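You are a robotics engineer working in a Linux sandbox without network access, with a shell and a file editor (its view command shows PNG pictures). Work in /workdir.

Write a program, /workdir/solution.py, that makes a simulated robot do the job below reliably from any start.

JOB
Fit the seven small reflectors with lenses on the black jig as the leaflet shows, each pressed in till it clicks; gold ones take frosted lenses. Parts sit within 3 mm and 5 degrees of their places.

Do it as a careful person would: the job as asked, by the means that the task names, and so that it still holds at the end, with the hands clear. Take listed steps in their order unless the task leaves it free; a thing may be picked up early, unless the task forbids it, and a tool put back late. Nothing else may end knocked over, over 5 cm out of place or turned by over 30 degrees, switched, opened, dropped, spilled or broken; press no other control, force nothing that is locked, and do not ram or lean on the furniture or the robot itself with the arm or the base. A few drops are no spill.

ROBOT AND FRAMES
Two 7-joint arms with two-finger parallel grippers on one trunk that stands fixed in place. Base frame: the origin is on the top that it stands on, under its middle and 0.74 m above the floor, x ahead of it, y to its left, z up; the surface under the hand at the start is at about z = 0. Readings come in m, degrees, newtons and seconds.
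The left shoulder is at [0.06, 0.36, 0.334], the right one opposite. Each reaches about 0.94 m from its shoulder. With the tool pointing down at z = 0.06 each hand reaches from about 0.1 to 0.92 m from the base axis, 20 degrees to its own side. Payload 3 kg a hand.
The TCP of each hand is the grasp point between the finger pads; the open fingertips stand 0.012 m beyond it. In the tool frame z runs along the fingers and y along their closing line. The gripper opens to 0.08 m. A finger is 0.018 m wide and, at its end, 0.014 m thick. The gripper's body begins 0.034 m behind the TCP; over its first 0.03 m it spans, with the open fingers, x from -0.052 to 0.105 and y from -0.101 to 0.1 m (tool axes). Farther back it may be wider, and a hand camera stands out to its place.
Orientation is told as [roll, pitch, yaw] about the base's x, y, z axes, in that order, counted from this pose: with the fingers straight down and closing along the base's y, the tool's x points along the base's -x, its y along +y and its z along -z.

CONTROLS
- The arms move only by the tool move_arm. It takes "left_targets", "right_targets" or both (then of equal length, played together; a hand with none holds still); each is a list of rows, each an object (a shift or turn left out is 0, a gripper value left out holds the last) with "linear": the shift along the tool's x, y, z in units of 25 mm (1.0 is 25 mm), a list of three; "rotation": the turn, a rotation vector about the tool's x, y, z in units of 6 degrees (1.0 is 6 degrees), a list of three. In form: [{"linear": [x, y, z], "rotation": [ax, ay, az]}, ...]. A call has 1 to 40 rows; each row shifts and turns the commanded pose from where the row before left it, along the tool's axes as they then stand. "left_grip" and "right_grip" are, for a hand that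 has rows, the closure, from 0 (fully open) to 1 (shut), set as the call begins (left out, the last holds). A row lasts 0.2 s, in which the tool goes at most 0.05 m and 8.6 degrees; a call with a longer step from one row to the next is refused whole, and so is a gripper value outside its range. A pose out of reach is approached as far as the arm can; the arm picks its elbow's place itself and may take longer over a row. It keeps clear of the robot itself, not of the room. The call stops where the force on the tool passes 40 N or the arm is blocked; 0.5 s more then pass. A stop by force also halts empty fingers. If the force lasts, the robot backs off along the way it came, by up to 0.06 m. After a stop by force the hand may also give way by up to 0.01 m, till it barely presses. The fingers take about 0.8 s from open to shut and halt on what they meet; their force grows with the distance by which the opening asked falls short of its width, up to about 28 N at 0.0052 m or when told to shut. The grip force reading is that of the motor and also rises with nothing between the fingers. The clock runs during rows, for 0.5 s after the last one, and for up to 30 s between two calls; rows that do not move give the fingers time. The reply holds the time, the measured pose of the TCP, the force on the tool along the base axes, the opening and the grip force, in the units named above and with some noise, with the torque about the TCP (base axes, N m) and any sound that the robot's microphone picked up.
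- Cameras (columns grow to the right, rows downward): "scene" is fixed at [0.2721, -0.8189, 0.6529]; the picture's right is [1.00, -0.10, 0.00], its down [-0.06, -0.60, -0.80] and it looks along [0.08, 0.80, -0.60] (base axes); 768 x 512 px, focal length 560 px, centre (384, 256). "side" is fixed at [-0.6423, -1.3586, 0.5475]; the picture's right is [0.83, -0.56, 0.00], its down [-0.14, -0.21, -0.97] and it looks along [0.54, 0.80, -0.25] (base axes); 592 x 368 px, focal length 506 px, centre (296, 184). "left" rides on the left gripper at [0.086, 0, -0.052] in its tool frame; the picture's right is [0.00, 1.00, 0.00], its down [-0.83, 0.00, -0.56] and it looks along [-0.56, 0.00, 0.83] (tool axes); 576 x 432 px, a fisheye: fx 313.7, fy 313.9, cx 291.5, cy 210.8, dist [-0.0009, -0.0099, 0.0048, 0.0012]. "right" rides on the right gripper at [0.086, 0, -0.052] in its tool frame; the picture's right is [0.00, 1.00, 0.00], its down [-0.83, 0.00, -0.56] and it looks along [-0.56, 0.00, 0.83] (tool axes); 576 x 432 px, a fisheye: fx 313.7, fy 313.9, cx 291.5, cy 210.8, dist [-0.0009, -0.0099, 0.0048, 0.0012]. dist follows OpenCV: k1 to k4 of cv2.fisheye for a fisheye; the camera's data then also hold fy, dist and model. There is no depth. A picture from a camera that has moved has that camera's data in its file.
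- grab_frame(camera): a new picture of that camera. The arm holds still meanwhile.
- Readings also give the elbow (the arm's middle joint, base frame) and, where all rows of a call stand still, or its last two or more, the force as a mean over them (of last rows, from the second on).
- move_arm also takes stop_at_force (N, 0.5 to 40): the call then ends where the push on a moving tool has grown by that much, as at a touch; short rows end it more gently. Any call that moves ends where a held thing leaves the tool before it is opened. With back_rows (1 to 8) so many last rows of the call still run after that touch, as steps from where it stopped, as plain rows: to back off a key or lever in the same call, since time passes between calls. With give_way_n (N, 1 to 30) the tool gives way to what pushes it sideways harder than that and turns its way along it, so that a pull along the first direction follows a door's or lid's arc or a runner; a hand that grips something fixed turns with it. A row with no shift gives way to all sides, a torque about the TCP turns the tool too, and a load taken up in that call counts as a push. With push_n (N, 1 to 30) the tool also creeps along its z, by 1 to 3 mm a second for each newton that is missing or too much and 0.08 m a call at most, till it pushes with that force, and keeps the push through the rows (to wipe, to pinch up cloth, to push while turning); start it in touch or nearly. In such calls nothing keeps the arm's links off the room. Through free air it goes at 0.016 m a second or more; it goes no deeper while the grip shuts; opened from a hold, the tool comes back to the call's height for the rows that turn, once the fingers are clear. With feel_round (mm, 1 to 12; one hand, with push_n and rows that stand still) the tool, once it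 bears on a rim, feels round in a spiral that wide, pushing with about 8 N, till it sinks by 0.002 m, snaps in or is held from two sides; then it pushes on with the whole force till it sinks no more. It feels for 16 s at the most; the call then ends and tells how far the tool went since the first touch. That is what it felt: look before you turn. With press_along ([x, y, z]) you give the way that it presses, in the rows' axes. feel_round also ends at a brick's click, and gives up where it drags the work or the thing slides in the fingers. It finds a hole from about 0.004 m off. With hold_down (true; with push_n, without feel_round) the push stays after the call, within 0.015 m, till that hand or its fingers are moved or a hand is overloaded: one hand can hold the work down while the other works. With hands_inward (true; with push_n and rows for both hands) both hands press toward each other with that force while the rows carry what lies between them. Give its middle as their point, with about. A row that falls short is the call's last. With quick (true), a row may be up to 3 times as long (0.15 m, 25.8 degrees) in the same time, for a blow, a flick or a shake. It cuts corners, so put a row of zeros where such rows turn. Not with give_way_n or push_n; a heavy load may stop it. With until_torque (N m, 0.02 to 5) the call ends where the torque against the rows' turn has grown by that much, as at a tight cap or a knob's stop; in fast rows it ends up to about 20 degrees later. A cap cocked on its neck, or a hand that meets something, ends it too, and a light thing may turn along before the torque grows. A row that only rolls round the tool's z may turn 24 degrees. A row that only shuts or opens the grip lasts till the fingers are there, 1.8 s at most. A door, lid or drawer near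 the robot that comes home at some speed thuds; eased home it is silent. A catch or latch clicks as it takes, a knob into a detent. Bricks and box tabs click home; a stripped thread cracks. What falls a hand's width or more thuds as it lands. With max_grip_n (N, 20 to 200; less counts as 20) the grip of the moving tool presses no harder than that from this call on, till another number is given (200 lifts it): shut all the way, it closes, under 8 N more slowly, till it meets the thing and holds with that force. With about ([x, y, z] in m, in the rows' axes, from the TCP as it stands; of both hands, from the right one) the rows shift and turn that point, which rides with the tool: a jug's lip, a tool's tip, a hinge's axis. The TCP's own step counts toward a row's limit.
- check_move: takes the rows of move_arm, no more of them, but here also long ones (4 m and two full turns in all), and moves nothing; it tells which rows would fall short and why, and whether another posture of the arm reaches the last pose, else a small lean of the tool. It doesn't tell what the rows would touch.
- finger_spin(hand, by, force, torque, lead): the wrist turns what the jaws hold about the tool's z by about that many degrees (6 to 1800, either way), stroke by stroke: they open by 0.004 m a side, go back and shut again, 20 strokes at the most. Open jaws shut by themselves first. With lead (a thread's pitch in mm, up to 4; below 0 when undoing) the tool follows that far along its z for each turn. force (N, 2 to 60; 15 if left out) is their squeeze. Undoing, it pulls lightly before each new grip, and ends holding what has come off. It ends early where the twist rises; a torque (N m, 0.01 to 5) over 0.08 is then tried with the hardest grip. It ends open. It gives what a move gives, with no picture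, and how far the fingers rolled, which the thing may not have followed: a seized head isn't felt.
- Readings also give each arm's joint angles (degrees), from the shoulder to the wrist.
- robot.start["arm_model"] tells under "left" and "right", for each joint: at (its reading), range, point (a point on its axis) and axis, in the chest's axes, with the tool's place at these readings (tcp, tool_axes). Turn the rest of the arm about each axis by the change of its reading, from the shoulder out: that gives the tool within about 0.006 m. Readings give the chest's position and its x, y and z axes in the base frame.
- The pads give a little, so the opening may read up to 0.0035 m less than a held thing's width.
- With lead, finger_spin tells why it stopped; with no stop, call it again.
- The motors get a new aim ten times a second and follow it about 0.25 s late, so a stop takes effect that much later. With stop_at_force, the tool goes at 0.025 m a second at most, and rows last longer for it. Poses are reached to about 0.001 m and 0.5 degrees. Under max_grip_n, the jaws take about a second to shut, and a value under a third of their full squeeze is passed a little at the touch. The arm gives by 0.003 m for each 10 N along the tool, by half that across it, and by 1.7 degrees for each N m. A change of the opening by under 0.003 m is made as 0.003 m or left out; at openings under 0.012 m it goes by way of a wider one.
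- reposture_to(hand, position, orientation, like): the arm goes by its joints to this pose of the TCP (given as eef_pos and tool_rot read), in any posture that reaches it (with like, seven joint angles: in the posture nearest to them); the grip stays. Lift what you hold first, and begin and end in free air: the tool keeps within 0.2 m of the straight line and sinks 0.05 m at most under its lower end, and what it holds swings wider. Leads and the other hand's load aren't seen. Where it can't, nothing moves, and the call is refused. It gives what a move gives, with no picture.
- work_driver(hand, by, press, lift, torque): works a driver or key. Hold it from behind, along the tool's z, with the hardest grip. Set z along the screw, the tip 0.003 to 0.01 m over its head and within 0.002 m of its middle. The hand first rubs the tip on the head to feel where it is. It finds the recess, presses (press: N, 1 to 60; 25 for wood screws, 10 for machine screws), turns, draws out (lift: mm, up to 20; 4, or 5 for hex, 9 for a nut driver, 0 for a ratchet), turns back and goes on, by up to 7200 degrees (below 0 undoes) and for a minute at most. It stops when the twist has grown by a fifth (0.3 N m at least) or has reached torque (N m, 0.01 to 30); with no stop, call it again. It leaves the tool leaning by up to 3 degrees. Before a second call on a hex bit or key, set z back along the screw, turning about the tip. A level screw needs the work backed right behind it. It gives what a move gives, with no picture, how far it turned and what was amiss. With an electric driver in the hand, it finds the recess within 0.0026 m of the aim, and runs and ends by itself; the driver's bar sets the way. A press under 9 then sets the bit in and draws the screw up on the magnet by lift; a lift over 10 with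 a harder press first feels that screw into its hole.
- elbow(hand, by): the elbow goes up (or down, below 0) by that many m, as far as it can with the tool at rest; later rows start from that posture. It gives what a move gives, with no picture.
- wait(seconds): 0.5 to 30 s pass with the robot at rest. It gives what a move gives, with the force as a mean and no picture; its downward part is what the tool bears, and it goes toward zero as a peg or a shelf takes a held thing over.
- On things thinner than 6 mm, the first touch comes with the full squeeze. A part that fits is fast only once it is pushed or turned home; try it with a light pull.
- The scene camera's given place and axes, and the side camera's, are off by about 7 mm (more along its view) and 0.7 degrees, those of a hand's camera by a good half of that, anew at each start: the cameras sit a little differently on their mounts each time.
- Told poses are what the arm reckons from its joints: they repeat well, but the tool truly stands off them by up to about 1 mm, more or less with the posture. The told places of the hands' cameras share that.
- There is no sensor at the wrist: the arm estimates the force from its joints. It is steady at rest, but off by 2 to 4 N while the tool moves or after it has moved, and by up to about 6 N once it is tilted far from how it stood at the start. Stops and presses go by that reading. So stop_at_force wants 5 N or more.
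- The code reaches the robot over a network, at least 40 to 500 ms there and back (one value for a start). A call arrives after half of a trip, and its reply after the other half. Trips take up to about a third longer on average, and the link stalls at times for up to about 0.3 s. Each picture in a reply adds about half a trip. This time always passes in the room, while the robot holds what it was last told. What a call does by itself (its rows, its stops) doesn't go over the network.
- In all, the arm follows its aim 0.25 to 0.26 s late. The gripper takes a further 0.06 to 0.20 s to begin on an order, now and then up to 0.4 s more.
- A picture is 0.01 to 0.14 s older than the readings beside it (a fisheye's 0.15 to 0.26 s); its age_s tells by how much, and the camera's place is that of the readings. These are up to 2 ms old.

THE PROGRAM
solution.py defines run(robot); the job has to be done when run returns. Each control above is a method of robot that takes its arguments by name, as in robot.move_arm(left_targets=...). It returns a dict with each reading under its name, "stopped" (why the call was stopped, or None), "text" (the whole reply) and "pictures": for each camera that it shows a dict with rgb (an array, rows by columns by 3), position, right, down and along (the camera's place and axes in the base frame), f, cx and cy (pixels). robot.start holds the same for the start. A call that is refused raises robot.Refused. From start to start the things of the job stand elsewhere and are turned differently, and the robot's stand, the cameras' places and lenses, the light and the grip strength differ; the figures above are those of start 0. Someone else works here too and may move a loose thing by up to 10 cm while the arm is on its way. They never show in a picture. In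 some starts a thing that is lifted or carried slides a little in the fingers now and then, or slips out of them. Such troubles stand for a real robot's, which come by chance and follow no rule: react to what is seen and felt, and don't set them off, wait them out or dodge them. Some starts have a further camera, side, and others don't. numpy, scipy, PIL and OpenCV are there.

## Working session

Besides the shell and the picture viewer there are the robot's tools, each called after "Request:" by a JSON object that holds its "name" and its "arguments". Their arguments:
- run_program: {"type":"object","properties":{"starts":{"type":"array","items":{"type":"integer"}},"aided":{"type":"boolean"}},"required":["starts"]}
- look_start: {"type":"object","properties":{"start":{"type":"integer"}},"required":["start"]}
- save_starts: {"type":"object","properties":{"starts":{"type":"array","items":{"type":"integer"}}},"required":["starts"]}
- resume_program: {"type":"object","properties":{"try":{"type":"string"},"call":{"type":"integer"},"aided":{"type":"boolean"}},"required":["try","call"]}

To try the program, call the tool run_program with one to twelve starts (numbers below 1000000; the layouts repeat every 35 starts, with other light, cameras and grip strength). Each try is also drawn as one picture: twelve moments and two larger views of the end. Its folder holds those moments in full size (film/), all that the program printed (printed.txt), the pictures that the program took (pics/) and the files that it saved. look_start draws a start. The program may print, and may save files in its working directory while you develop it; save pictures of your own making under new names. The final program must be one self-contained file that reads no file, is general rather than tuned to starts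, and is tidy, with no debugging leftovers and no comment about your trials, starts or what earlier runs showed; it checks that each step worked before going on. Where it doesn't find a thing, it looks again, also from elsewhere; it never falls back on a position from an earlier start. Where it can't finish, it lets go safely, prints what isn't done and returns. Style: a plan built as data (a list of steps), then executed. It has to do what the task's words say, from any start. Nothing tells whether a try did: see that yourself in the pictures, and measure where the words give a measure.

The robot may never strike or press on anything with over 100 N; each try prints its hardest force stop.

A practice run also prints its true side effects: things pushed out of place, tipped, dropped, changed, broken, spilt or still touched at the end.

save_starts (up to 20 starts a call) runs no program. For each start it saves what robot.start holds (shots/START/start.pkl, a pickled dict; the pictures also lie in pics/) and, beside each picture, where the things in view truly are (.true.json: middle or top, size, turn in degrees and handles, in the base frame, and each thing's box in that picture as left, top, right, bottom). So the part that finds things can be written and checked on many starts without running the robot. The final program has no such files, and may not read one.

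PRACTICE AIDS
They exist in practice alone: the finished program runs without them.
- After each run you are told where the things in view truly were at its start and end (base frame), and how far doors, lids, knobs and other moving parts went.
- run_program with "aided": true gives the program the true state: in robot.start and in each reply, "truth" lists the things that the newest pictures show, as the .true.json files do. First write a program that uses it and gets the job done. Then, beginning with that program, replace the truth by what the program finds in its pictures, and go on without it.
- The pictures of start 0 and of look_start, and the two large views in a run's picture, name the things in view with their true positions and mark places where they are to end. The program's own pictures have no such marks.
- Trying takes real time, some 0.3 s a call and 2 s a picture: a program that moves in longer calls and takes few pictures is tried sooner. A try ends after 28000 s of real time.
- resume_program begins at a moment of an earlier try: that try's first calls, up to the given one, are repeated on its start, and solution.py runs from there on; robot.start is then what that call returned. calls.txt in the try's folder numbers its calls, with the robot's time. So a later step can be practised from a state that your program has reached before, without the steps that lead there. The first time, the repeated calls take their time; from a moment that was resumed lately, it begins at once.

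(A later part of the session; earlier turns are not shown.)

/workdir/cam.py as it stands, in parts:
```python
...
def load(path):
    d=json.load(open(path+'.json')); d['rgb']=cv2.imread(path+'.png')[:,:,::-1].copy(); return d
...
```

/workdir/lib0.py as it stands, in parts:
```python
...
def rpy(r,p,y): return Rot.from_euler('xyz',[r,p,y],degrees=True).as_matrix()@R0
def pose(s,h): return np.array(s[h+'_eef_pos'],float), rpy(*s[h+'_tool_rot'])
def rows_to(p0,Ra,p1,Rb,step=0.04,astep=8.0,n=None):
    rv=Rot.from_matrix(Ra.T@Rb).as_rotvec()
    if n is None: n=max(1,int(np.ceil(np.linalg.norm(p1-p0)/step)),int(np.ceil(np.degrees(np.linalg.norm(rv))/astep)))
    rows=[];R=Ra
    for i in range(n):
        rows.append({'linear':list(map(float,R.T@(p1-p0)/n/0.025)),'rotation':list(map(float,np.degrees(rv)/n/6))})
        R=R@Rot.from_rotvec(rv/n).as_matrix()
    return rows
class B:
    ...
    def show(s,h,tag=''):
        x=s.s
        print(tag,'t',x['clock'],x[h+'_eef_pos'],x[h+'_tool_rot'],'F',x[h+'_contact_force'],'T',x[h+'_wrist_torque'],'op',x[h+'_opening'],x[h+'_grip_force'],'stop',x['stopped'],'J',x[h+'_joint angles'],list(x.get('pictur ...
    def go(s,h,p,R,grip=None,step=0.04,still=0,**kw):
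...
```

View /workdir/v/a.png

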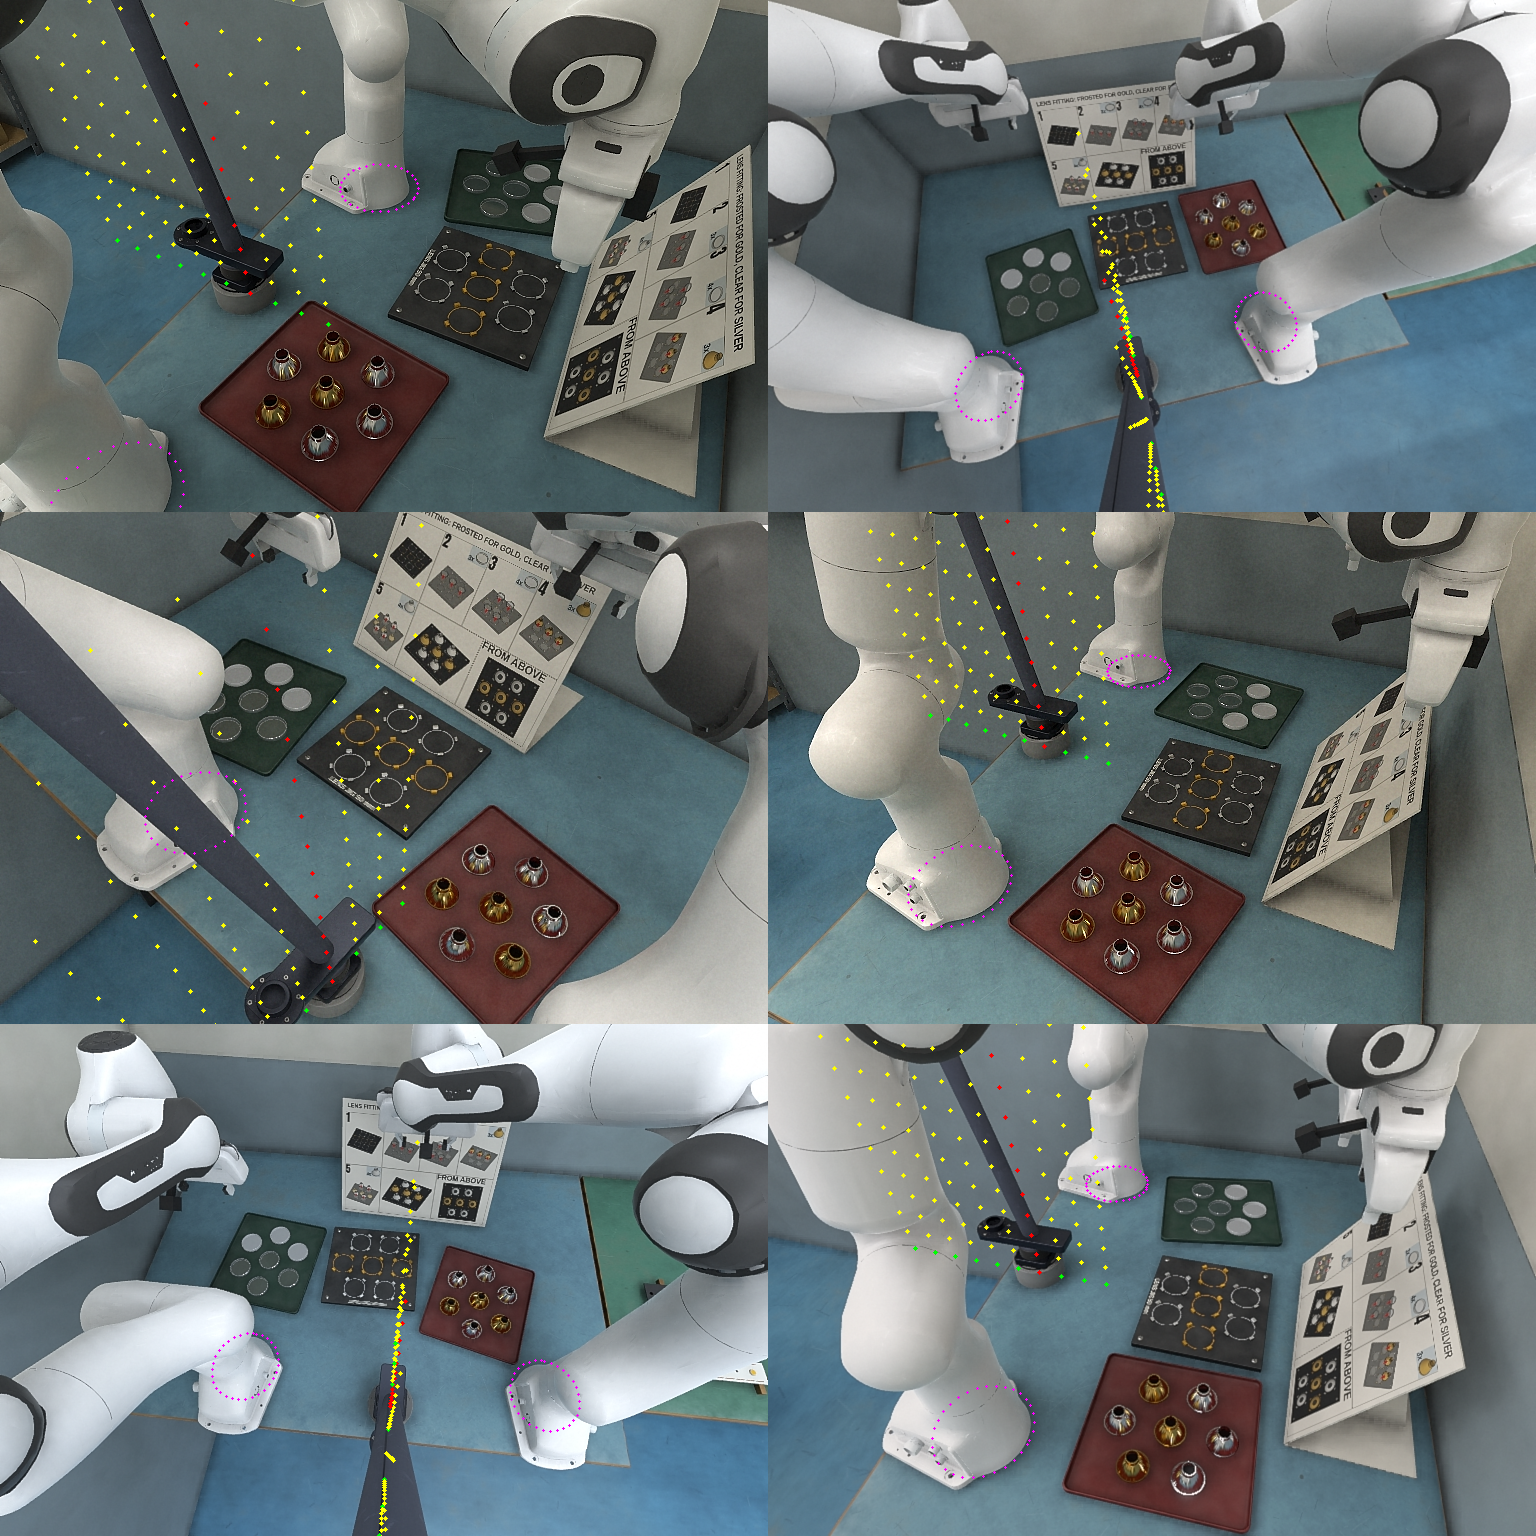

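```bash
cd /workdir; cat > kin.py <<'E'
import numpy as np
from scipy.spatial.transform import Rotation
DOWN=np.diag([-1.,1.,-1.])
def tool_axes(roll,pitch,yaw): return Rotation.from_euler('xyz',[roll,pitch,yaw],degrees=True).as_matrix()@DOWN
class Kinematics:
    def __init__(self,model,chest):
        self.at=np.array(model['at']);self.range=np.array(model['range'])
        self.axis=np.array(model['axis']);self.axis/=np.linalg.norm(self.axis,axis=1)[:,None]
        self.point=np.array(model['point'])+chest;self.tcp=np.array(model['tcp'])+chest
        self.tool=Rotation.from_matrix(np.array(model['tool_axes']).T).as_matrix()
    def forward(self,joints):
        n=len(joints);R=np.tile(np.eye(3),(n,1,1));t=np.zeros((n,3));P=[];A=[]
        for k in range(7):
            P.append(R@self.point[k]+t);A.append(R@self.axis[k])
            R=R@Rotation.from_rotvec(np.outer(joints[:,k]-self.at[k],self.axis[k]),degrees=True).as_matrix()
            t=P[-1]-R@self.point[k]
        return R@self.tcp+t,R@self.tool,np.stack(P,1),np.stack(A,1)
    def solve(self,p,R,seeds,rounds=30):
        q=np.array(seeds,float)
        for _ in range(rounds):
            tcp,tool,P,A=self.forward(q)
            e=np.c_[p-tcp,0.3*Rotation.from_matrix(R@tool.transpose(0,2,1)).as_rotvec()]
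            J=np.concatenate([np.cross(A,tcp[:,None]-P),0.3*A],2)
            d=np.degrees((J@np.linalg.solve(J.transpose(0,2,1)@J+1e-4*np.eye(6),e[...,None]))[...,0])
            q+=d/np.maximum(1,np.abs(d).max(1)/25)[:,None]
            q=np.clip(q,*self.range.T)
        return q,np.linalg.norm(e,axis=1)<3e-4
if __name__=='__main__':
    import pickle,time
    np.set_printoptions(linewidth=200,suppress=True,precision=3)
    st=pickle.load(open('shots/0/start.pkl','rb'))
    K=Kinematics(st['arm_model']['left'],np.array(st['chest position']))
    rng=np.random.default_rng(0)
    seeds=rng.uniform([-30,5,-120,90,-130,0,-100],[150,80,120,170,130,90,60],(300,7))
    for p in ([0.195,0.341,0.045],[0.2,0.28,0.018],[0.25,0.5,0.018],[0.33,0.36,0.018],[0.40,0.52,0.018],[0.355,0.26,0.03],[0.285,0.14,0.03],[0.235,-0.11,0.03],[0.145,0.10,0.045]):
        t=time.time();q,ok=K.solve(np.array(p),tool_axes(0,0,0),seeds);q=q[ok&(q[:,1]>0)]
        P=K.forward(q)[2];print(p,len(q),time.time()-t)
        o=np.argsort(P[:,3,1]);last=-9
        for i in o:
            if P[i,3,1]>last+0.04: print('   ',q[i].round(0),P[i,3],P[i,4]);last=P[i,3,1]
E
python3 kin.py
```

```text
[0.195, 0.341, 0.045] 15 0.03391885757446289
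    [  33.    7.   -4.  173.  146.    1. -117.] [0.166 0.298 0.637] [0.235 0.263 0.252]
    [  -0.    9.   -2.  170. -164.   -1. -198.] [0.189 0.363 0.634] [0.279 0.368 0.252]
[0.2, 0.28, 0.018] 38 0.03691983222961426
    [106.  21. -41. 174. 126.  17. -60.] [0.064 0.179 0.606] [0.156 0.204 0.225]
    [ 62.  17. -12. 168. 143.   6. -92.] [0.153 0.219 0.614] [0.204 0.192 0.225]
    [  19.   17.    2.  164. -164.    2. -175.] [0.223 0.301 0.611] [0.288 0.273 0.225]
    [  -4.   17.   12.  168. -143.    6. -209.] [0.229 0.353 0.614] [0.277 0.323 0.225]
    [ -47.   21.   42.  174. -125.   17.  119.] [0.217 0.45  0.606] [0.243 0.357 0.225]
[0.25, 0.5, 0.018] 98 0.03801774978637695
    [ 82.  76. -63. 172. 115.  72. -90.] [0.175 0.057 0.375] [0.25  0.412 0.225]
    [ 71.  57. -64. 170. 109.  53. -97.] [0.221 0.114 0.477] [0.261 0.413 0.225]
    [  62.   43.  -62.  169.  106.   39. -103.] [0.24  0.18  0.539] [0.269 0.414 0.225]
    [  54.   35.  -58.  168.  105.   30. -106.] [0.245 0.225 0.567] [0.274 0.415 0.225]
    [  39.   26.  -47.  167.  105.   19. -111.] [0.244 0.289 0.594] [0.281 0.418 0.225]
    [  20.   20.  -31.  166.  106.   11. -116.] [0.24  0.342 0.606] [0.289 0.421 0.225]
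    [ 11.  35. -58. 169. -74. -31.  30.] [0.288 0.388 0.567] [0.173 0.544 0.225]
    [ -3.  24. -46. 173. -61. -20.  13.] [0.237 0.429 0.6  ] [0.164 0.52  0.225]
    [ -37.   22.   -6.  152. -161.   -7.  119.] [0.21  0.483 0.597] [0.293 0.577 0.225]
    [-160.   85.   61.  173. -119.   81.   13.] [-0.216  0.534  0.322] [0.164 0.52  0.225]
    [-128.   36.   59.  168. -105.   31.   32.] [-0.021  0.578  0.564] [0.176 0.547 0.225]
[0.33, 0.36, 0.018] 187 0.03196835517883301
    [112.  79. -66. 167. 111.  74. -55.] [0.009 0.039 0.362] [0.279 0.288 0.225]
    [ 99.  53. -65. 165. 103.  48. -62.] [0.092 0.079 0.497] [0.289 0.282 0.225]
    [ 89.  40. -60. 164. 100.  34. -66.] [0.135 0.126 0.55 ] [0.294 0.28  0.225]
    [ 78.  31. -52. 163.  97.  24. -68.] [0.166 0.173 0.58 ] [0.297 0.278 0.225]
    [ 65.  25. -42. 163.  96.  16. -70.] [0.188 0.213 0.596] [0.3   0.277 0.225]
    [ 41.  19. -21. 162.  94.   7. -72.] [0.212 0.264 0.607] [0.303 0.276 0.225]
    [ 13.  18.   5. 162.  92.  -2. -74.] [0.23  0.312 0.609] [0.305 0.276 0.225]
    [ 12.  18. -24. 170. -48. -10.  37.] [0.231 0.358 0.613] [0.26  0.413 0.225]
    [-30.  27.  44. 161.  88. -18. -77.] [0.257 0.408 0.591] [0.31  0.274 0.225]
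    [-38.  19.  18. 162. -94.   6.  72.] [0.214 0.45  0.608] [0.303 0.444 0.225]
    [-63.  24.  40. 163. -95.  15.  70.] [0.191 0.502 0.598] [0.3   0.443 0.225]
    [-82.  34.  55. 163. -98.  27.  67.] [0.156 0.563 0.571] [0.296 0.441 0.225]
    [ -94.   46.   63.  164. -101.   41.   64.] [0.114 0.619 0.526] [0.291 0.439 0.225]
    [-122.   97.   61.  168. -119.   92.   47.] [-0.043  0.66   0.255] [0.27  0.425 0.225]
[0.4, 0.52, 0.018] 167 0.032195329666137695
    [ 72.  89. -72. 150. 106.  80. -79.] [0.231 0.082 0.312] [0.383 0.434 0.225]
    [ 63.  65. -68. 149.  95.  58. -82.] [0.264 0.127 0.438] [0.388 0.433 0.225]
    [ 56.  53. -63. 149.  90.  45. -83.] [0.273 0.173 0.496] [0.389 0.433 0.225]
    [ 48.  42. -56. 149.  83.  34. -82.] [0.276 0.223 0.538] [0.388 0.433 0.225]
    [ 39.  35. -48. 149.  77.  26. -80.] [0.274 0.267 0.563] [0.385 0.433 0.225]
    [ 27.  29. -38. 150.  70.  18. -76.] [0.268 0.309 0.581] [0.379 0.435 0.225]
    [ 12.  24. -25. 152.  58.  11. -69.] [0.259 0.353 0.593] [0.368 0.438 0.225]
    [ -7.  21. -10. 155.  38.   6. -53.] [0.246 0.396 0.601] [0.348 0.449 0.225]
    [-24.  20.  -0. 157.   2.   3. -27.] [0.228 0.436 0.604] [0.321 0.48  0.225]
    [-42.  21.   9. 155. -35.   5.   1.] [0.208 0.476 0.601] [0.312 0.522 0.225]
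    [-62.  24.  24. 152. -58.  11.  18.] [0.182 0.517 0.593] [0.316 0.547 0.225]
    [-81.  30.  41. 150. -72.  20.  27.] [0.147 0.561 0.577] [0.321 0.56  0.225]
    [-96.  40.  54. 149. -82.  32.  31.] [0.102 0.605 0.546] [0.325 0.566 0.225]
    [-126.   99.   72.  150. -110.   89.   26.] [-0.058  0.655  0.26 ] [0.321 0.558 0.225]
[0.355, 0.26, 0.03] 203 0.03320479393005371
    [122.  73. -71. 160. 103.  68. -38.] [-0.039  0.056  0.4  ] [0.286 0.206 0.237]
    [110.  47. -66. 159.  93.  42. -41.] [0.045 0.096 0.526] [0.289 0.202 0.237]
    [100.  34. -59. 159.  88.  29. -42.] [0.094 0.139 0.572] [0.289 0.202 0.237]
    [ 86.  25. -48. 160.  81.  18. -40.] [0.134 0.182 0.598] [0.287 0.204 0.237]
    [ 66.  18. -30. 161.  73.  10. -35.] [0.165 0.223 0.612] [0.283 0.209 0.237]
    [ 41.  15.  -8. 164.  56.   2. -23.] [0.189 0.264 0.619] [0.274 0.226 0.237]
    [ 20.  13.   1. 168.  10.  -2.  12.] [0.202 0.306 0.623] [0.269 0.278 0.237]
    [  3.  14.   3. 165. -48.   1.  55.] [0.218 0.347 0.62 ] [0.304 0.332 0.237]
    [-26.  38.  56. 149. 102. -31. -80.] [0.296 0.398 0.556] [0.34  0.173 0.237]
    [-54.  28.  52. 160. -84.  22.  78.] [0.226 0.476 0.591] [0.337 0.346 0.237]
    [-66.  38.  62. 159. -89.  33.  79.] [0.218 0.535 0.56 ] [0.338 0.347 0.237]
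    [-74.  50.  67. 160. -95.  45.  79.] [0.204 0.594 0.511] [0.338 0.346 0.237]
    [ -82.   66.   70.  160. -100.   61.   77.] [0.18  0.646 0.437] [0.335 0.346 0.237]
[0.285, 0.14, 0.03] 211 0.03200387954711914
    [143.  62. -70. 159.  98.  57. -14.] [-0.126  0.121  0.457] [0.2   0.119 0.237]
    [113.  26. -49. 159.  82.  20. -14.] [0.043 0.163 0.595] [0.2   0.119 0.237]
    [  51.   26.  -11.  138. -163.  -17. -155.] [0.206 0.204 0.582] [0.365 0.103 0.237]
    [ 48.  13.   1. 168.  18.  -1.  31.] [0.162 0.244 0.622] [0.21  0.185 0.237]
    [ 21.  15.  10. 163. -56.   3.  86.] [0.206 0.29  0.618] [0.279 0.228 0.237]
    [-13.  21.  39. 160. -77.  14. 100.] [0.241 0.349 0.606] [0.301 0.227 0.237]
    [-28.  28.  53. 159. -83.  22. 103.] [0.261 0.394 0.589] [0.305 0.226 0.237]
    [-39.  37.  61. 159. -89.  32. 105.] [0.278 0.444 0.562] [0.307 0.225 0.237]
    [-48.  50.  67. 159. -94.  45. 104.] [0.292 0.503 0.514] [0.306 0.225 0.237]
    [-54.  62.  70. 159. -98.  56. 103.] [0.295 0.549 0.46 ] [0.305 0.226 0.237]
    [ -59.   76.   71.  160. -103.   70.  100.] [0.286 0.59  0.385] [0.301 0.227 0.237]
[0.235, -0.11, 0.03] 201 0.03159594535827637
    [135.  55. -60. 129.  75.  47.  22.] [-0.09   0.11   0.482] [ 0.154 -0.076  0.237]
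    [ 75.  27.  -5. 135.   7.  18.  65.] [0.122 0.151 0.577] [ 0.197 -0.03   0.237]
    [ 36.  32.  28. 133. -39.  23.  97.] [0.221 0.193 0.564] [ 0.246 -0.023  0.237]
    [  8.  49.  55. 129. -70.  42. 115.] [0.318 0.254 0.504] [ 0.272 -0.03   0.237]
    [-10.  90.  77. 128. -98.  80. 119.] [0.385 0.337 0.314] [ 0.277 -0.033  0.237]
[0.145, 0.1, 0.045] 119 0.030970335006713867
    [ 125.   36.  -66.  158.  -97.  -33. -197.] [-0.003  0.141  0.568] [0.229 0.125 0.252]
    [  86.   20.  -22.  148. -150.  -15. -144.] [0.104 0.181 0.604] [0.216 0.048 0.252]
    [135.  13. -43. 168.  76.   9.  17.] [0.006 0.227 0.628] [0.061 0.126 0.252]
```

```bash
cd /workdir; cat > base.py <<'E'
import cv2
import numpy as np
from scipy.ndimage import gaussian_filter1d, map_coordinates
from scipy.optimize import least_squares
from scipy.spatial.transform import Rotation

# The jig: seat centres in its own frame, printed ring radius, height of its top (m).
SEATS = np.array([[0, .08], [0, 0], [0, -.08], [.07, .04], [.07, -.04], [-.07, .04], [-.07, -.04]])
RING_RADIUS = 0.027
JIG_TOP = 0.012
FINGERTIP = 0.012
DOWN = np.diag([-1.0, 1.0, -1.0])
SIDE = {"left": 1, "right": -1}


class Trouble(Exception):
    """A step did not work out."""


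def tool_axes(roll, pitch, yaw):
    return Rotation.from_euler("xyz", [roll, pitch, yaw], degrees=True).as_matrix() @ DOWN


def heading(axes):
    """The yaw of a tool that points roughly down, in degrees."""
    return np.degrees(np.arctan2(-axes[..., 0, 1], axes[..., 1, 1]))


def turned(points, angle):
    c, s = np.cos(angle), np.sin(angle)
    return np.asarray(points) @ np.array([[c, s], [-s, c]])


def point(xy, z):
    return np.array([xy[0], xy[1], z], float)


# ---------------------------------------------------------------- cameras

class View:
    """A picture with its camera; mount corrects the told place (shift, turn) in the camera's axes."""

    def __init__(self, picture, mount=np.zeros(6)):
        self.picture = picture
        self.rgb = np.asarray(picture["rgb"], np.float32)
        told = Rotation.from_matrix(np.array([picture[k] for k in ("right", "down", "along")]).T)
        self.told = np.array(picture["position"], float), told.as_matrix()
        self.focal = np.array([picture["f"], picture.get("fy", picture["f"])])
        self.centre = np.array([picture["cx"], picture["cy"]])
        self.dist = picture["dist"] if picture.get("model") == "fisheye" else None
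        self.correct(mount)

    def correct(self, mount):
        self.origin = self.told[0] + self.told[1] @ mount[:3]
        self.axes = self.told[1] @ Rotation.from_rotvec(mount[3:]).as_matrix()
        return self

    def stretch(self, angle):
        return 1 + sum(k * angle ** (2 * i + 2) for i, k in enumerate(self.dist))

    def project(self, points):
        q = (points - self.origin) @ self.axes
        if self.dist is None:
            scale = 1 / np.maximum(q[..., 2], 1e-3)
        else:
            off_axis = np.hypot(q[..., 0], q[..., 1]) + 1e-12
            angle = np.minimum(np.arctan2(off_axis, q[..., 2]), 1.4)
            scale = angle * self.stretch(angle) / off_axis
        return q[..., :2] * scale[..., None] * self.focal + self.centre

    def rays(self, pixels):
        q = (pixels - self.centre) / self.focal
        seen = np.hypot(q[..., 0], q[..., 1]) + 1e-12
        angle = np.arctan(seen) if self.dist is None else seen
        for _ in range(0 if self.dist is None else 5):
            angle = seen / self.stretch(angle)
        rays = np.concatenate([q * (np.sin(angle) / seen)[..., None], np.cos(angle)[..., None]], -1)
        return rays @ self.axes.T

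    def on_plane(self, pixels, z):
        rays = self.rays(pixels)
        return self.origin[:2] + rays[..., :2] * ((z - self.origin[2]) / rays[..., 2:])

    def shows(self, pixels):
        return ((pixels > 2) & (pixels < np.array(self.rgb.shape[1::-1]) - 3)).all(-1)

    def sample(self, image, pixels):
        return map_coordinates(image, [pixels[..., 1], pixels[..., 0]], order=1, mode="nearest")

    def from_above(self, centre, half, z, step):
        """The picture redrawn on the plane at height z: grid of places, colours, and where it is seen."""
        half = np.broadcast_to(half, 2)
        axes = [c + step * np.arange(-round(h / step), round(h / step) + 1) for c, h in zip(centre, half)]
        grid = np.stack(np.meshgrid(*axes, indexing="ij"), -1)
        pixels = self.project(np.dstack([grid, np.full(grid.shape[:2], z)])).astype(np.float32)
        colours = cv2.remap(self.rgb, pixels, None, cv2.INTER_LINEAR, borderMode=cv2.BORDER_REPLICATE)
        return grid, colours, self.shows(pixels)


def ring_kernel(radius, width=1.0):
    n = int(radius + 3 * width) + 1
    kernel = np.exp(-0.5 * ((np.hypot(*np.mgrid[-n:n + 1, -n:n + 1]) - radius) / width) ** 2)
    return (kernel / kernel.sum()).astype(np.float32)


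def blur(image, sigma):
    return cv2.GaussianBlur(image, (0, 0), sigma)


# ---------------------------------------------------------------- the jig

def seat_places(jig):
    return jig[:2] + turned(SEATS, jig[3])


def match_jig(view, centre, half, heights, turns):
    """The best match of the seven rings, the middle row gold, as (score, [x, y, z, turn])."""
    best = (0.0, None)
    for z in heights:
        grid, colours, seen = view.from_above(centre, np.add(half, 0.11), z, 0.001)
        red, blue = np.log(colours[..., 0] + 15), np.log(colours[..., 2] + 15)
        maps = []
        for shade in (red - blue, blue):
            ridge = np.clip(blur(shade, 0.8) - blur(shade, 3), -0.15, 0.15) * seen
            rings = cv2.filter2D(ridge, -1, ring_kernel(RING_RADIUS * 1000))
            maps.append(blur(cv2.dilate(rings, np.ones((3, 3))), 1))
        rows, cols = np.array(seen.shape) - 220
        for turn in turns:
            offsets = 110 + np.round(turned(SEATS, turn) * 1000).astype(int)
            score = sum(maps[k >= 3][i:i + rows, j:j + cols] for k, (i, j) in enumerate(offsets))
            i, j = np.unravel_index(score.argmax(), score.shape)
            if score[i, j] > best[0]:
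                best = (score[i, j], np.array([*grid[i + 110, j + 110], z, turn]))
    return best


def ring_points(view, jig, reach):
    """Rows of (seat, column, row): pixels on the printed rings, searched within reach of where they are expected."""
    angles = jig[3] + np.radians([a for a in range(0, 360, 4) if abs(a % 90 - 45) > 19])
    radii = RING_RADIUS + np.arange(-reach - 0.002, reach + 0.002, 0.0001)
    spokes = np.stack([np.outer(np.cos(angles), radii), np.outer(np.sin(angles), radii)], -1)
    found = []
    for seat, place in enumerate(seat_places(jig)):
        pixels = view.project(np.dstack([place + spokes, np.full(spokes.shape[:2], jig[2])]))
        profile = gaussian_filter1d(view.sample(view.rgb[..., 0], pixels), 5, axis=1)
        for spoke, line in zip(pixels, profile):
            i = 20 + line[20:-20].argmax()
            if view.shows(spoke).all() and 20 < i < len(line) - 21 and line[i] > 1.2 * max(line[i - 20], line[i + 20]):
                found.append((seat, *spoke[i]))
    return np.array(found).reshape(-1, 3)


def ring_errors(view, jig, points):
    """How far each of these pixels lies off its ring, in mm."""
    offsets = view.on_plane(points[:, 1:], jig[2]) - seat_places(jig)[points[:, 0].astype(int)]
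    return 1000 * (np.linalg.norm(offsets, axis=1) - RING_RADIUS)


def trace_rings(view, jig):
    """The ring pixels of a picture whose camera is only roughly known."""
    _, guess = match_jig(view, jig[:2], 0.025, JIG_TOP + np.arange(-0.021, 0.022, 0.003), [jig[3]])
    if guess is None:
        return np.empty((0, 3))
    own, mount = View(view.picture), np.r_[(view.origin - view.told[0]) @ view.told[1], np.zeros(3)]
    mount[3:] = Rotation.from_matrix(view.told[1].T @ view.axes).as_rotvec()
    for reach in (0.004, 0.002, 0.0015):
        points = ring_points(own.correct(mount), guess, reach)
        mount = least_squares(lambda m: np.r_[ring_errors(own.correct(m), guess, points), 10 * m], mount,
                              loss="soft_l1", f_scale=0.2, x_scale=0.001).x
    return points[abs(ring_errors(own.correct(mount), guess, points)) < 0.4]


def fit_mount(sightings, jig):
    """The camera's true mount and the jig's pose from (view, ring pixels) pairs, with the mean error in mm."""
    def errors(x):
        rings = [ring_errors(view.correct(x[:6]), x[6:], points) for view, points in sightings]
        return np.concatenate(rings + [x[:3] / 0.01, x[3:6] / 0.01, [(x[8] - JIG_TOP) / 0.001]])
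    fit = least_squares(errors, np.r_[np.zeros(6), jig], x_scale=0.001)
    return fit.x[:6], fit.x[6:], np.sqrt(np.mean(fit.fun[:-7] ** 2))


# ---------------------------------------------------------------- the arms

class Kinematics:
    """Joint angles (degrees, one posture a row) to and from poses, and a rough body of spheres."""

    def __init__(self, model, chest):
        self.at, self.range = np.array(model["at"]), np.array(model["range"])
        self.axis = np.array(model["axis"]) / np.linalg.norm(model["axis"], axis=1)[:, None]
        self.point, self.tcp = np.array(model["point"]) + chest, np.array(model["tcp"]) + chest
        self.tool = Rotation.from_matrix(np.array(model["tool_axes"]).T).as_matrix()

    def forward(self, joints):
        turn, shift, points, axes = np.tile(np.eye(3), (len(joints), 1, 1)), 0.0, [], []
        for k in range(7):
            points.append(turn @ self.point[k] + shift)
            axes.append(turn @ self.axis[k])
            step = Rotation.from_rotvec(np.outer(joints[:, k] - self.at[k], self.axis[k]), degrees=True)
            turn = turn @ step.as_matrix()
            shift = points[-1] - turn @ self.point[k]
        return turn @ self.tcp + shift, turn @ self.tool, np.stack(points, 1), np.stack(axes, 1)

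    def solve(self, place, axes, seeds):
        """The postures next to the seeds that reach the pose, and which of them do. The last joint runs free."""
        joints = np.array(seeds, float)
        for _ in range(30):
            tcp, tool, points, hinges = self.forward(joints)
            error = np.c_[place - tcp, 0.3 * Rotation.from_matrix(axes @ tool.transpose(0, 2, 1)).as_rotvec()]
            rates = np.concatenate([np.cross(hinges, tcp[:, None] - points), 0.3 * hinges], 2)
            push = np.linalg.solve(rates.transpose(0, 2, 1) @ rates + 1e-4 * np.eye(6), error[..., None])
            step = np.degrees(rates @ push)[..., 0]
            joints += step / np.maximum(1, abs(step).max(1) / 25)[:, None]
            joints[:, :6] = np.clip(joints[:, :6], *self.range[:6].T)
        return joints, np.linalg.norm(error, axis=1) < 3e-4

    def spheres(self, joints):
        """Centres and radii of the arm's body: six that stay at the shoulder, four up to the elbow, then the rest."""
        tcp, tool, points, hinges = self.forward(joints)
        shoulder, elbow, wrist = points[:, 0], points[:, 3], points[:, 4]
        forearm = hinges[:, 4] * np.sign(np.sum(hinges[:, 4] * (wrist - elbow), 1))[:, None]
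        body = [(shoulder - [0, 0, drop], radius) for drop, radius in ((.3, .078), (.23, .068), (.16, .06), (.08, .06))]
        body += [(shoulder + d * hinges[:, 1], .06) for d in (-.06, .06)]
        body += [(shoulder + share * (points[:, 2] - shoulder), .06) for share in (.4, .75)]
        body += [(elbow + d * hinges[:, 3], .06) for d in (-.06, .06)]
        body += [(wrist - d * forearm, .06) for d in (.3, .21, .1)]
        body += [(wrist + d * hinges[:, 5], .05) for d in (-.05, .07)]
        body += [(tcp + tool @ np.array(local), radius) for *local, radius in (
            (0, 0, -.25, .047), (0, 0, -.19, .047), (0, 0, -.13, .047), (0, 0, -.07, .045), (0, .07, -.065, .035),
            (0, -.07, -.065, .035), (.086, 0, -.055, .025), (0, .04, -.01, .02), (0, -.04, -.01, .02))]
        return np.stack([centre for centre, _ in body], 1), np.array([radius for _, radius in body])


def gap(centres, radii, other_centres, other_radii):
    """The least gap between two sets of spheres, for each posture."""
    distance = np.linalg.norm(centres[:, :, None] - other_centres[..., None, :, :], axis=-1)
    return (distance - radii[:, None] - other_radii).min((1, 2))


POLE = np.array([[0.04, 0, 0.07], [0, 0, 0.04]] + [[0.015 - 0.19 * z, 0, z] for z in np.arange(0.1, 0.85, 0.05)])
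POLE_RADII = np.array([0.045, 0.055] + [0.03] * (len(POLE) - 2))
SEEDS = np.random.default_rng(0).uniform([-20, 5, -100, 90, -60, 0, -90], [140, 70, 60, 170, 160, 80, 30], (400, 7))


class Arm:
    def __init__(self, cell, hand):
        self.cell, self.robot, self.hand, self.side = cell, cell.robot, hand, SIDE[hand]
        start = cell.robot.start
        self.kinematics = Kinematics(start["arm_model"][hand], np.array(start["chest position"]))
        self.mount = np.zeros(6)
        self.aim = self.place, self.axes

    def read(self, name):
        return np.array(self.cell.reading[f"{self.hand}_{name}"], float)

    @property
    def place(self):
        return self.read("eef_pos")

    @property
    def axes(self):
        return tool_axes(*self.read("tool_rot"))

    @property
    def joints(self):
        return self.read("joint angles")

    def look(self):
        return View(self.robot.grab_frame(camera=self.hand)["pictures"][self.hand], self.mount)

    def note(self, reply, aim):
        self.cell.reading = reply
        self.aim = (self.place, self.axes) if reply["stopped"] else aim
        return reply

    def move(self, place, axes=None, step=0.03, rest=0, **options):
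        """A straight move of the tool."""
        (start, now), axes = self.aim, self.aim[1] if axes is None else axes
        turn = Rotation.from_matrix(now.T @ axes).as_rotvec(degrees=True)
        count = int(min(max(np.linalg.norm(place - start) / step, np.linalg.norm(turn) / 8), 35)) + 1
        rows = []
        for _ in range(count):
            rows.append({"linear": (now.T @ (place - start) / count / 0.025).tolist(),
                         "rotation": (turn / count / 6).tolist()})
            now = now @ Rotation.from_rotvec(turn / count, degrees=True).as_matrix()
        reply = self.robot.move_arm(**{f"{self.hand}_targets": rows + [{}] * rest}, **options)
        return self.note(reply, (np.array(place), axes))

    def set_opening(self, opening, **options):
        order = {f"{self.hand}_targets": [{}], f"{self.hand}_grip": 1 - opening / 0.08}
        return self.note(self.robot.move_arm(**order, **options), self.aim)

    def clearance(self, joints):
        """The least gap to the pole, the other arm and the arm's own foot and shoulder."""
        centres, radii = self.kinematics.spheres(joints)
        other = next(arm for arm in self.cell.arms.values() if arm is not self)
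        theirs, their_radii = other.kinematics.spheres(other.joints[None])
        return np.minimum(gap(centres[:, 6:], radii[6:], np.r_[POLE, theirs[0]], np.r_[POLE_RADII, their_radii]),
                          gap(centres[:, 12:], radii[12:], centres[:, :6], radii[:6]))

    def margin(self, joints):
        low, high = self.kinematics.range.T
        return np.minimum(joints - low, high - joints)

    def strain(self, joints):
        """How poor each posture is; infinite where it cannot be used. Elbows stay inboard, off the walls."""
        margin, clearance = self.margin(joints), self.clearance(joints)
        elbow = self.side * self.kinematics.forward(joints)[2][:, 3, 1]
        cost = (np.maximum(0, 1 - margin / [30, 20, 30, 12, 30, 25, 30]) ** 2).sum(1) * 4
        cost += 6 * np.maximum(0, 1 - clearance / 0.05) ** 2 + ((elbow - 0.22) / 0.15) ** 2
        return np.where((margin.min(1) > 1) & (clearance > 0) & (elbow < 0.37), cost, np.inf)

    def postures(self, place, yaws, pitch=0.0, then=None):
        """Postures for a tool at this place, turned to any of the yaws: (postures, yaws, strains), best first."""
        axes = tool_axes(0, pitch, yaws[0])
        joints, reached = self.kinematics.solve(place, axes, SEEDS)
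        joints = joints[reached & (joints[:, 1] > 0) & (joints[:, 4] > -60)]
        _, first = np.unique(np.round(joints[:, :6] / 8), axis=0, return_index=True)
        stages = [joints[first]]
        if not len(first):
            return np.empty((0, 7)), np.empty(0), np.empty(0)
        if then is not None:
            lower, reached = self.kinematics.solve(then, axes, stages[0])
            stages = [stages[0][reached], lower[reached]]
        sense = np.sign(self.kinematics.axis[6] @ -self.kinematics.tool[:, 2])
        low = self.kinematics.range[6].mean() - 180
        yaw = np.repeat(yaws, len(stages[0]))
        stages = [np.tile(stage, (len(yaws), 1)) for stage in stages]
        spin = (stages[0][:, 6] + sense * (yaw - yaws[0]) - low) % 360 + low - stages[0][:, 6]
        for stage in stages:
            stage[:, 6] += spin
        strain = np.max([self.strain(stage) for stage in stages], 0)
        order = [i for i in np.argsort(strain) if np.isfinite(strain[i])]
        return stages[0][order], yaw[order], strain[order]

    def way(self, goal, places):
        """Postures that take the tool along the places to the goal posture, or None where that is not clear."""
        start = self.joints
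        shares = np.linspace(0, 1, len(places))
        blend = start + shares[:, None] * (goal - start)
        tools = self.kinematics.forward(blend)[1]
        yaws = np.unwrap(heading(tools), period=360)
        upright = Rotation.from_euler("z", -yaws[:, None], degrees=True).as_matrix() @ tools[[0] * len(places)]
        return blend, yaws, upright

    def swing(self, joints, place, axes):
        angles = Rotation.from_matrix(axes @ DOWN).as_euler("xyz", degrees=True)
        reply = self.robot.reposture_to(hand=self.hand, position=np.asarray(place).tolist(),
                                        orientation=angles.tolist(), like=joints.tolist())
        return self.note(reply, (np.array(place), axes))


class Cell:
    def __init__(self, robot):
        self.robot, self.reading = robot, robot.start
        self.arms = {}
        for hand in SIDE:
            self.arms[hand] = Arm(self, hand)
E
cat > t3.py <<'E'
from base import *
import pickle,json,time
np.set_printoptions(linewidth=200,suppress=True,precision=3)
class R: pass
for s in range(35):
    r=R();r.start=pickle.load(open(f'shots/{s}/start.pkl','rb'));c=Cell(r);c.reading=dict(c.reading)
    T=json.load(open(f'shots/{s}/pics/000_scene.true.json'))['things']
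    for h,key,zh,zg in (('left','lens',0.06,0.0175),('right','refl',0.10,0.044)):
        o='right' if h=='left' else 'left'
        c.reading[o+'_joint angles']=[0,-35,0,120,0,95,0]
        out=[]
        for t in T:
            if key in t['name'] and 'leaf' not in t['name']:
                q,y,st=c.arms[h].postures(point(t['centre'],zh),np.arange(-180,180,15.),then=point(t['centre'],zg))
                out.append((st[0] if len(st) else 99,t['centre'],q[:1],y[:1],c.arms[h].clearance(q[:1]) if len(st) else 0))
        out.sort(key=lambda x:-x[0])
        print(s,h,np.array([x[0] for x in out]).round(1),out[0][1],out[0][2].round(0),out[0][3],out[0][4])
E
time python3 t3.py
```

```text
0 left [5.7 2.2 1.7 0.9 0.6 0.3 0.1] [0.323, 0.355, 0.008] [[105.  30. -77. 170.  85.  30.  80.]] [135.] [0.01]
0 right [99.   4.5  3.7  3.2  0.5  0.   0. ] [0.286, -0.389, 0.021] [] [] 0
1 left [99.  99.   6.3  5.3  0.9  0.   0. ] [0.216, 0.466, 0.008] [] [] 0
1 right [3.2 2.7 2.6 2.3 0.1 0.1 0. ] [0.188, -0.077, 0.021] [[ 22.  21.  53. 143. 144. -29.  61.]] [-135.] [0.06]
2 left [1.9 1.  0.8 0.8 0.7 0.1 0. ] [0.336, 0.306, 0.008] [[-18.  20.  39. 149. 139. -20.  44.]] [165.] [0.152]
2 right [99.  99.  99.   3.5  1.3  1.2  0. ] [0.229, -0.354, 0.021] [] [] 0
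3 left [99.   2.2  1.6  1.6  1.   0.   0. ] [0.262, 0.396, 0.008] [] [] 0
3 right [99.  99.   3.1  3.1  3.   1.8  0.2] [0.209, -0.297, 0.021] [] [] 0
4 left [99.  99.   3.7  1.2  0.   0.   0. ] [0.246, 0.458, 0.008] [] [] 0
4 right [3.  3.  3.  2.6 0.6 0.5 0.1] [0.145, -0.102, 0.021] [[ 21.  17.  60. 151. 144. -25.  38.]] [-105.] [0.034]
5 left [1.5 1.2 0.5 0.3 0.3 0.  0. ] [0.321, 0.28, 0.008] [[-13.  20.  41. 151. 137. -19.  83.]] [-165.] [0.141]
5 right [99.  99.   3.9  1.7  0.   0.   0. ] [0.273, -0.355, 0.021] [] [] 0
6 left [2.2 1.8 1.3 0.6 0.5 0.  0. ] [0.28, 0.362, 0.008] [[-20.  13.  30. 158. 149. -12.  24.]] [165.] [0.102]
6 right [99.   3.3  3.1  1.8  0.1  0.   0. ] [0.303, -0.36, 0.021] [] [] 0
7 left [99.   1.5  1.3  1.1  0.   0.   0. ] [0.27, 0.413, 0.008] [] [] 0
7 right [99.   4.6  3.   2.6  2.6  1.1  0.2] [0.212, -0.257, 0.021] [] [] 0
8 left [2.6 1.2 0.1 0.  0.  0.  0. ] [0.34, 0.361, 0.008] [[101.  35. -76. 167.  85.  34.  49.]] [105.] [0.024]
8 right [99.  99.   5.7  2.9  1.   0.1  0. ] [0.246, -0.319, 0.021] [] [] 0
9 left [99.   2.3  1.2  0.9  0.5  0.   0. ] [0.277, 0.385, 0.008] [] [] 0
9 right [99.   4.8  3.   2.9  0.2  0.   0. ] [0.302, -0.364, 0.021] [] [] 0
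10 left [99.   5.4  1.5  1.1  0.   0.   0. ] [0.269, 0.388, 0.008] [] [] 0
10 right [5.4 4.3 4.3 3.  2.8 0.1 0. ] [0.248, -0.297, 0.021] [[ -55.    6.   81.  162.  162.  -18. -122.]] [-15.] [0.035]
11 left [99.   6.3  4.1  0.6  0.   0.   0. ] [0.245, 0.469, 0.008] [] [] 0
11 right [3.4 3.  2.4 2.  0.1 0.1 0.1] [0.219, -0.085, 0.021] [[ 17.  22.  52. 142. 144. -29.  85.]] [-165.] [0.108]
12 left [99.   6.8  2.7  0.5  0.   0.   0. ] [0.249, 0.47, 0.008] [] [] 0
12 right [2.9 2.4 2.3 1.9 0.8 0.1 0. ] [0.264, -0.123, 0.021] [[ 158.   38.  -90.  165.   72.   40. -163.]] [165.] [0.052]
13 left [99.  99.   6.6  3.2  0.   0.   0. ] [0.229, 0.46, 0.008] [] [] 0
13 right [3.  2.9 2.3 1.6 0.1 0.  0. ] [0.246, -0.086, 0.021] [[ 160.   35.  -88.  162.   68.   38. -155.]] [165.] [0.058]
14 left [2.9 2.7 1.3 1.1 0.5 0.5 0. ] [0.338, 0.361, 0.008] [[100.  32. -76. 168.  84.  31.  79.]] [135.] [0.022]
14 right [99.  99.   5.8  2.9  1.6  0.1  0. ] [0.242, -0.312, 0.021] [] [] 0
15 left [99.  99.  99.   1.8  1.5  0.4  0.1] [0.269, 0.466, 0.008] [] [] 0
15 right [4.  3.  1.3 0.5 0.2 0.  0. ] [0.297, -0.297, 0.021] [[-34.  11.  57. 154. 155. -22.  46.]] [-180.] [0.097]
16 left [7.4 1.5 1.4 1.3 0.5 0.  0. ] [0.315, 0.376, 0.008] [[103.  34. -78. 171.  88.  33.  60.]] [120.] [0.005]
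16 right [99.  99.   4.6  3.9  2.7  0.2  0.1] [0.227, -0.289, 0.021] [] [] 0
17 left [1.9 1.4 1.1 0.7 0.2 0.1 0. ] [0.285, 0.359, 0.008] [[-21.  13.  32. 158. 147. -13.  27.]] [165.] [0.105]
17 right [99.   5.1  4.8  3.2  1.8  0.   0. ] [0.272, -0.369, 0.021] [] [] 0
18 left [99.   1.8  1.1  0.8  0.   0.   0. ] [0.305, 0.373, 0.008] [] [] 0
18 right [3.4 0.2 0.1 0.  0.  0.  0. ] [0.335, -0.295, 0.021] [[ 130.   43.  -93.  170.   77.   45. -171.]] [135.] [0.026]
19 left [99.  99.   0.9  0.5  0.   0.   0. ] [0.25, 0.479, 0.008] [] [] 0
19 right [2.9 2.7 2.2 1.7 0.1 0.1 0.1] [0.252, -0.097, 0.021] [[ 160.   38.  -88.  163.   71.   41. -159.]] [165.] [0.051]
20 left [5.7 1.5 1.1 1.  0.9 0.1 0. ] [0.323, 0.364, 0.008] [[105.  36. -78. 170.  88.  35.  63.]] [120.] [0.01]
20 right [99.  99.   5.4  3.2  1.6  0.7  0. ] [0.229, -0.327, 0.021] [] [] 0
21 left [99.  99.   5.9  5.2  2.1  0.   0. ] [0.205, 0.483, 0.008] [] [] 0
21 right [3.  3.  2.3 2.  0.1 0.1 0. ] [0.204, -0.096, 0.021] [[ 13.  21.  58. 146. 141. -29.  75.]] [-150.] [0.084]
22 left [99.   3.2  2.9  1.1  1.   0.5  0. ] [0.256, 0.387, 0.008] [] [] 0
22 right [99.  99.   5.9  3.3  2.7  0.9  0.3] [0.208, -0.292, 0.021] [] [] 0
23 left [1.8 1.5 1.  0.9 0.6 0.1 0.1] [0.329, 0.309, 0.008] [[-18.  19.  39. 150. 139. -19.  73.]] [-165.] [0.145]
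23 right [99.  99.  99.  99.  99.   3.4  1.2] [0.195, -0.341, 0.021] [] [] 0
24 left [1.5 1.4 0.9 0.9 0.8 0.1 0.1] [0.315, 0.324, 0.008] [[-22.  18.  42. 154. 137. -17.  75.]] [-165.] [0.127]
24 right [99.   5.5  4.4  2.9  1.2  0.   0. ] [0.277, -0.361, 0.021] [] [] 0
25 left [1.5 1.5 0.8 0.8 0.  0.  0. ] [0.294, 0.344, 0.008] [[-21.  15.  36. 157. 143. -14.  81.]] [-150.] [0.102]
25 right [99.  99.  99.   6.6  3.1  1.3  0.4] [0.214, -0.322, 0.021] [] [] 0
26 left [99.   1.5  1.1  0.6  0.1  0.   0. ] [0.306, 0.369, 0.008] [] [] 0
26 right [99.  99.  99.   4.2  3.1  1.5  0.5] [0.205, -0.299, 0.021] [] [] 0
27 left [4.1 1.7 1.4 1.2 0.8 0.1 0. ] [0.331, 0.374, 0.008] [[101.  35. -77. 169.  87.  34. -89.]] [-30.] [0.017]
27 right [99.  99.  99.   4.9  3.2  1.2  0.2] [0.218, -0.327, 0.021] [] [] 0
28 left [9.5 1.2 1.1 0.7 0.  0.  0. ] [0.309, 0.365, 0.008] [[112.  49. -79. 172.  95.  48.  78.]] [135.] [0.]
28 right [99.  99.   6.1  3.2  0.7  0.2  0. ] [0.249, -0.353, 0.021] [] [] 0
29 left [1.7 1.4 1.2 0.5 0.2 0.  0. ] [0.333, 0.276, 0.008] [[-13.  21.  40. 148. 138. -20.  50.]] [165.] [0.155]
29 right [99.  99.   4.4  2.7  1.   0.4  0. ] [0.232, -0.314, 0.021] [] [] 0
30 left [99.   4.7  1.7  1.1  0.   0.   0. ] [0.266, 0.376, 0.008] [] [] 0
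30 right [99.   3.4  3.2  2.9  2.7  0.1  0. ] [0.224, -0.261, 0.021] [] [] 0
31 left [4.3 1.  0.2 0.1 0.  0.  0. ] [0.33, 0.354, 0.008] [[106.  36. -77. 169.  87.  35.  65.]] [120.] [0.016]
31 right [99.  99.   5.5  2.7  0.8  0.2  0. ] [0.241, -0.318, 0.021] [] [] 0
32 left [3.  1.7 1.2 1.1 0.7 0.1 0. ] [0.337, 0.363, 0.008] [[100.  32. -76. 168.  84.  31.  79.]] [135.] [0.021]
32 right [99.  99.   4.6  4.5  2.9  0.2  0.1] [0.232, -0.29, 0.021] [] [] 0
33 left [99.  99.  99.   6.1  0.4  0.   0. ] [0.229, 0.536, 0.008] [] [] 0
33 right [2.8 2.5 1.4 1.1 0.1 0.  0. ] [0.287, -0.17, 0.021] [[ 153.   45.  -91.  168.   77.   46. -175.]] [165.] [0.038]
34 left [99.  99.  99.  10.6  1.9  0.   0. ] [0.232, 0.521, 0.008] [] [] 0
34 right [3.  2.8 2.7 2.7 0.6 0.3 0.1] [0.232, -0.114, 0.021] [[  7.  21.  58. 146. 141. -29.  54.]] [-135.] [0.103]
real	0m52.352s
user	0m50.006s
sys	0m2.098s
```

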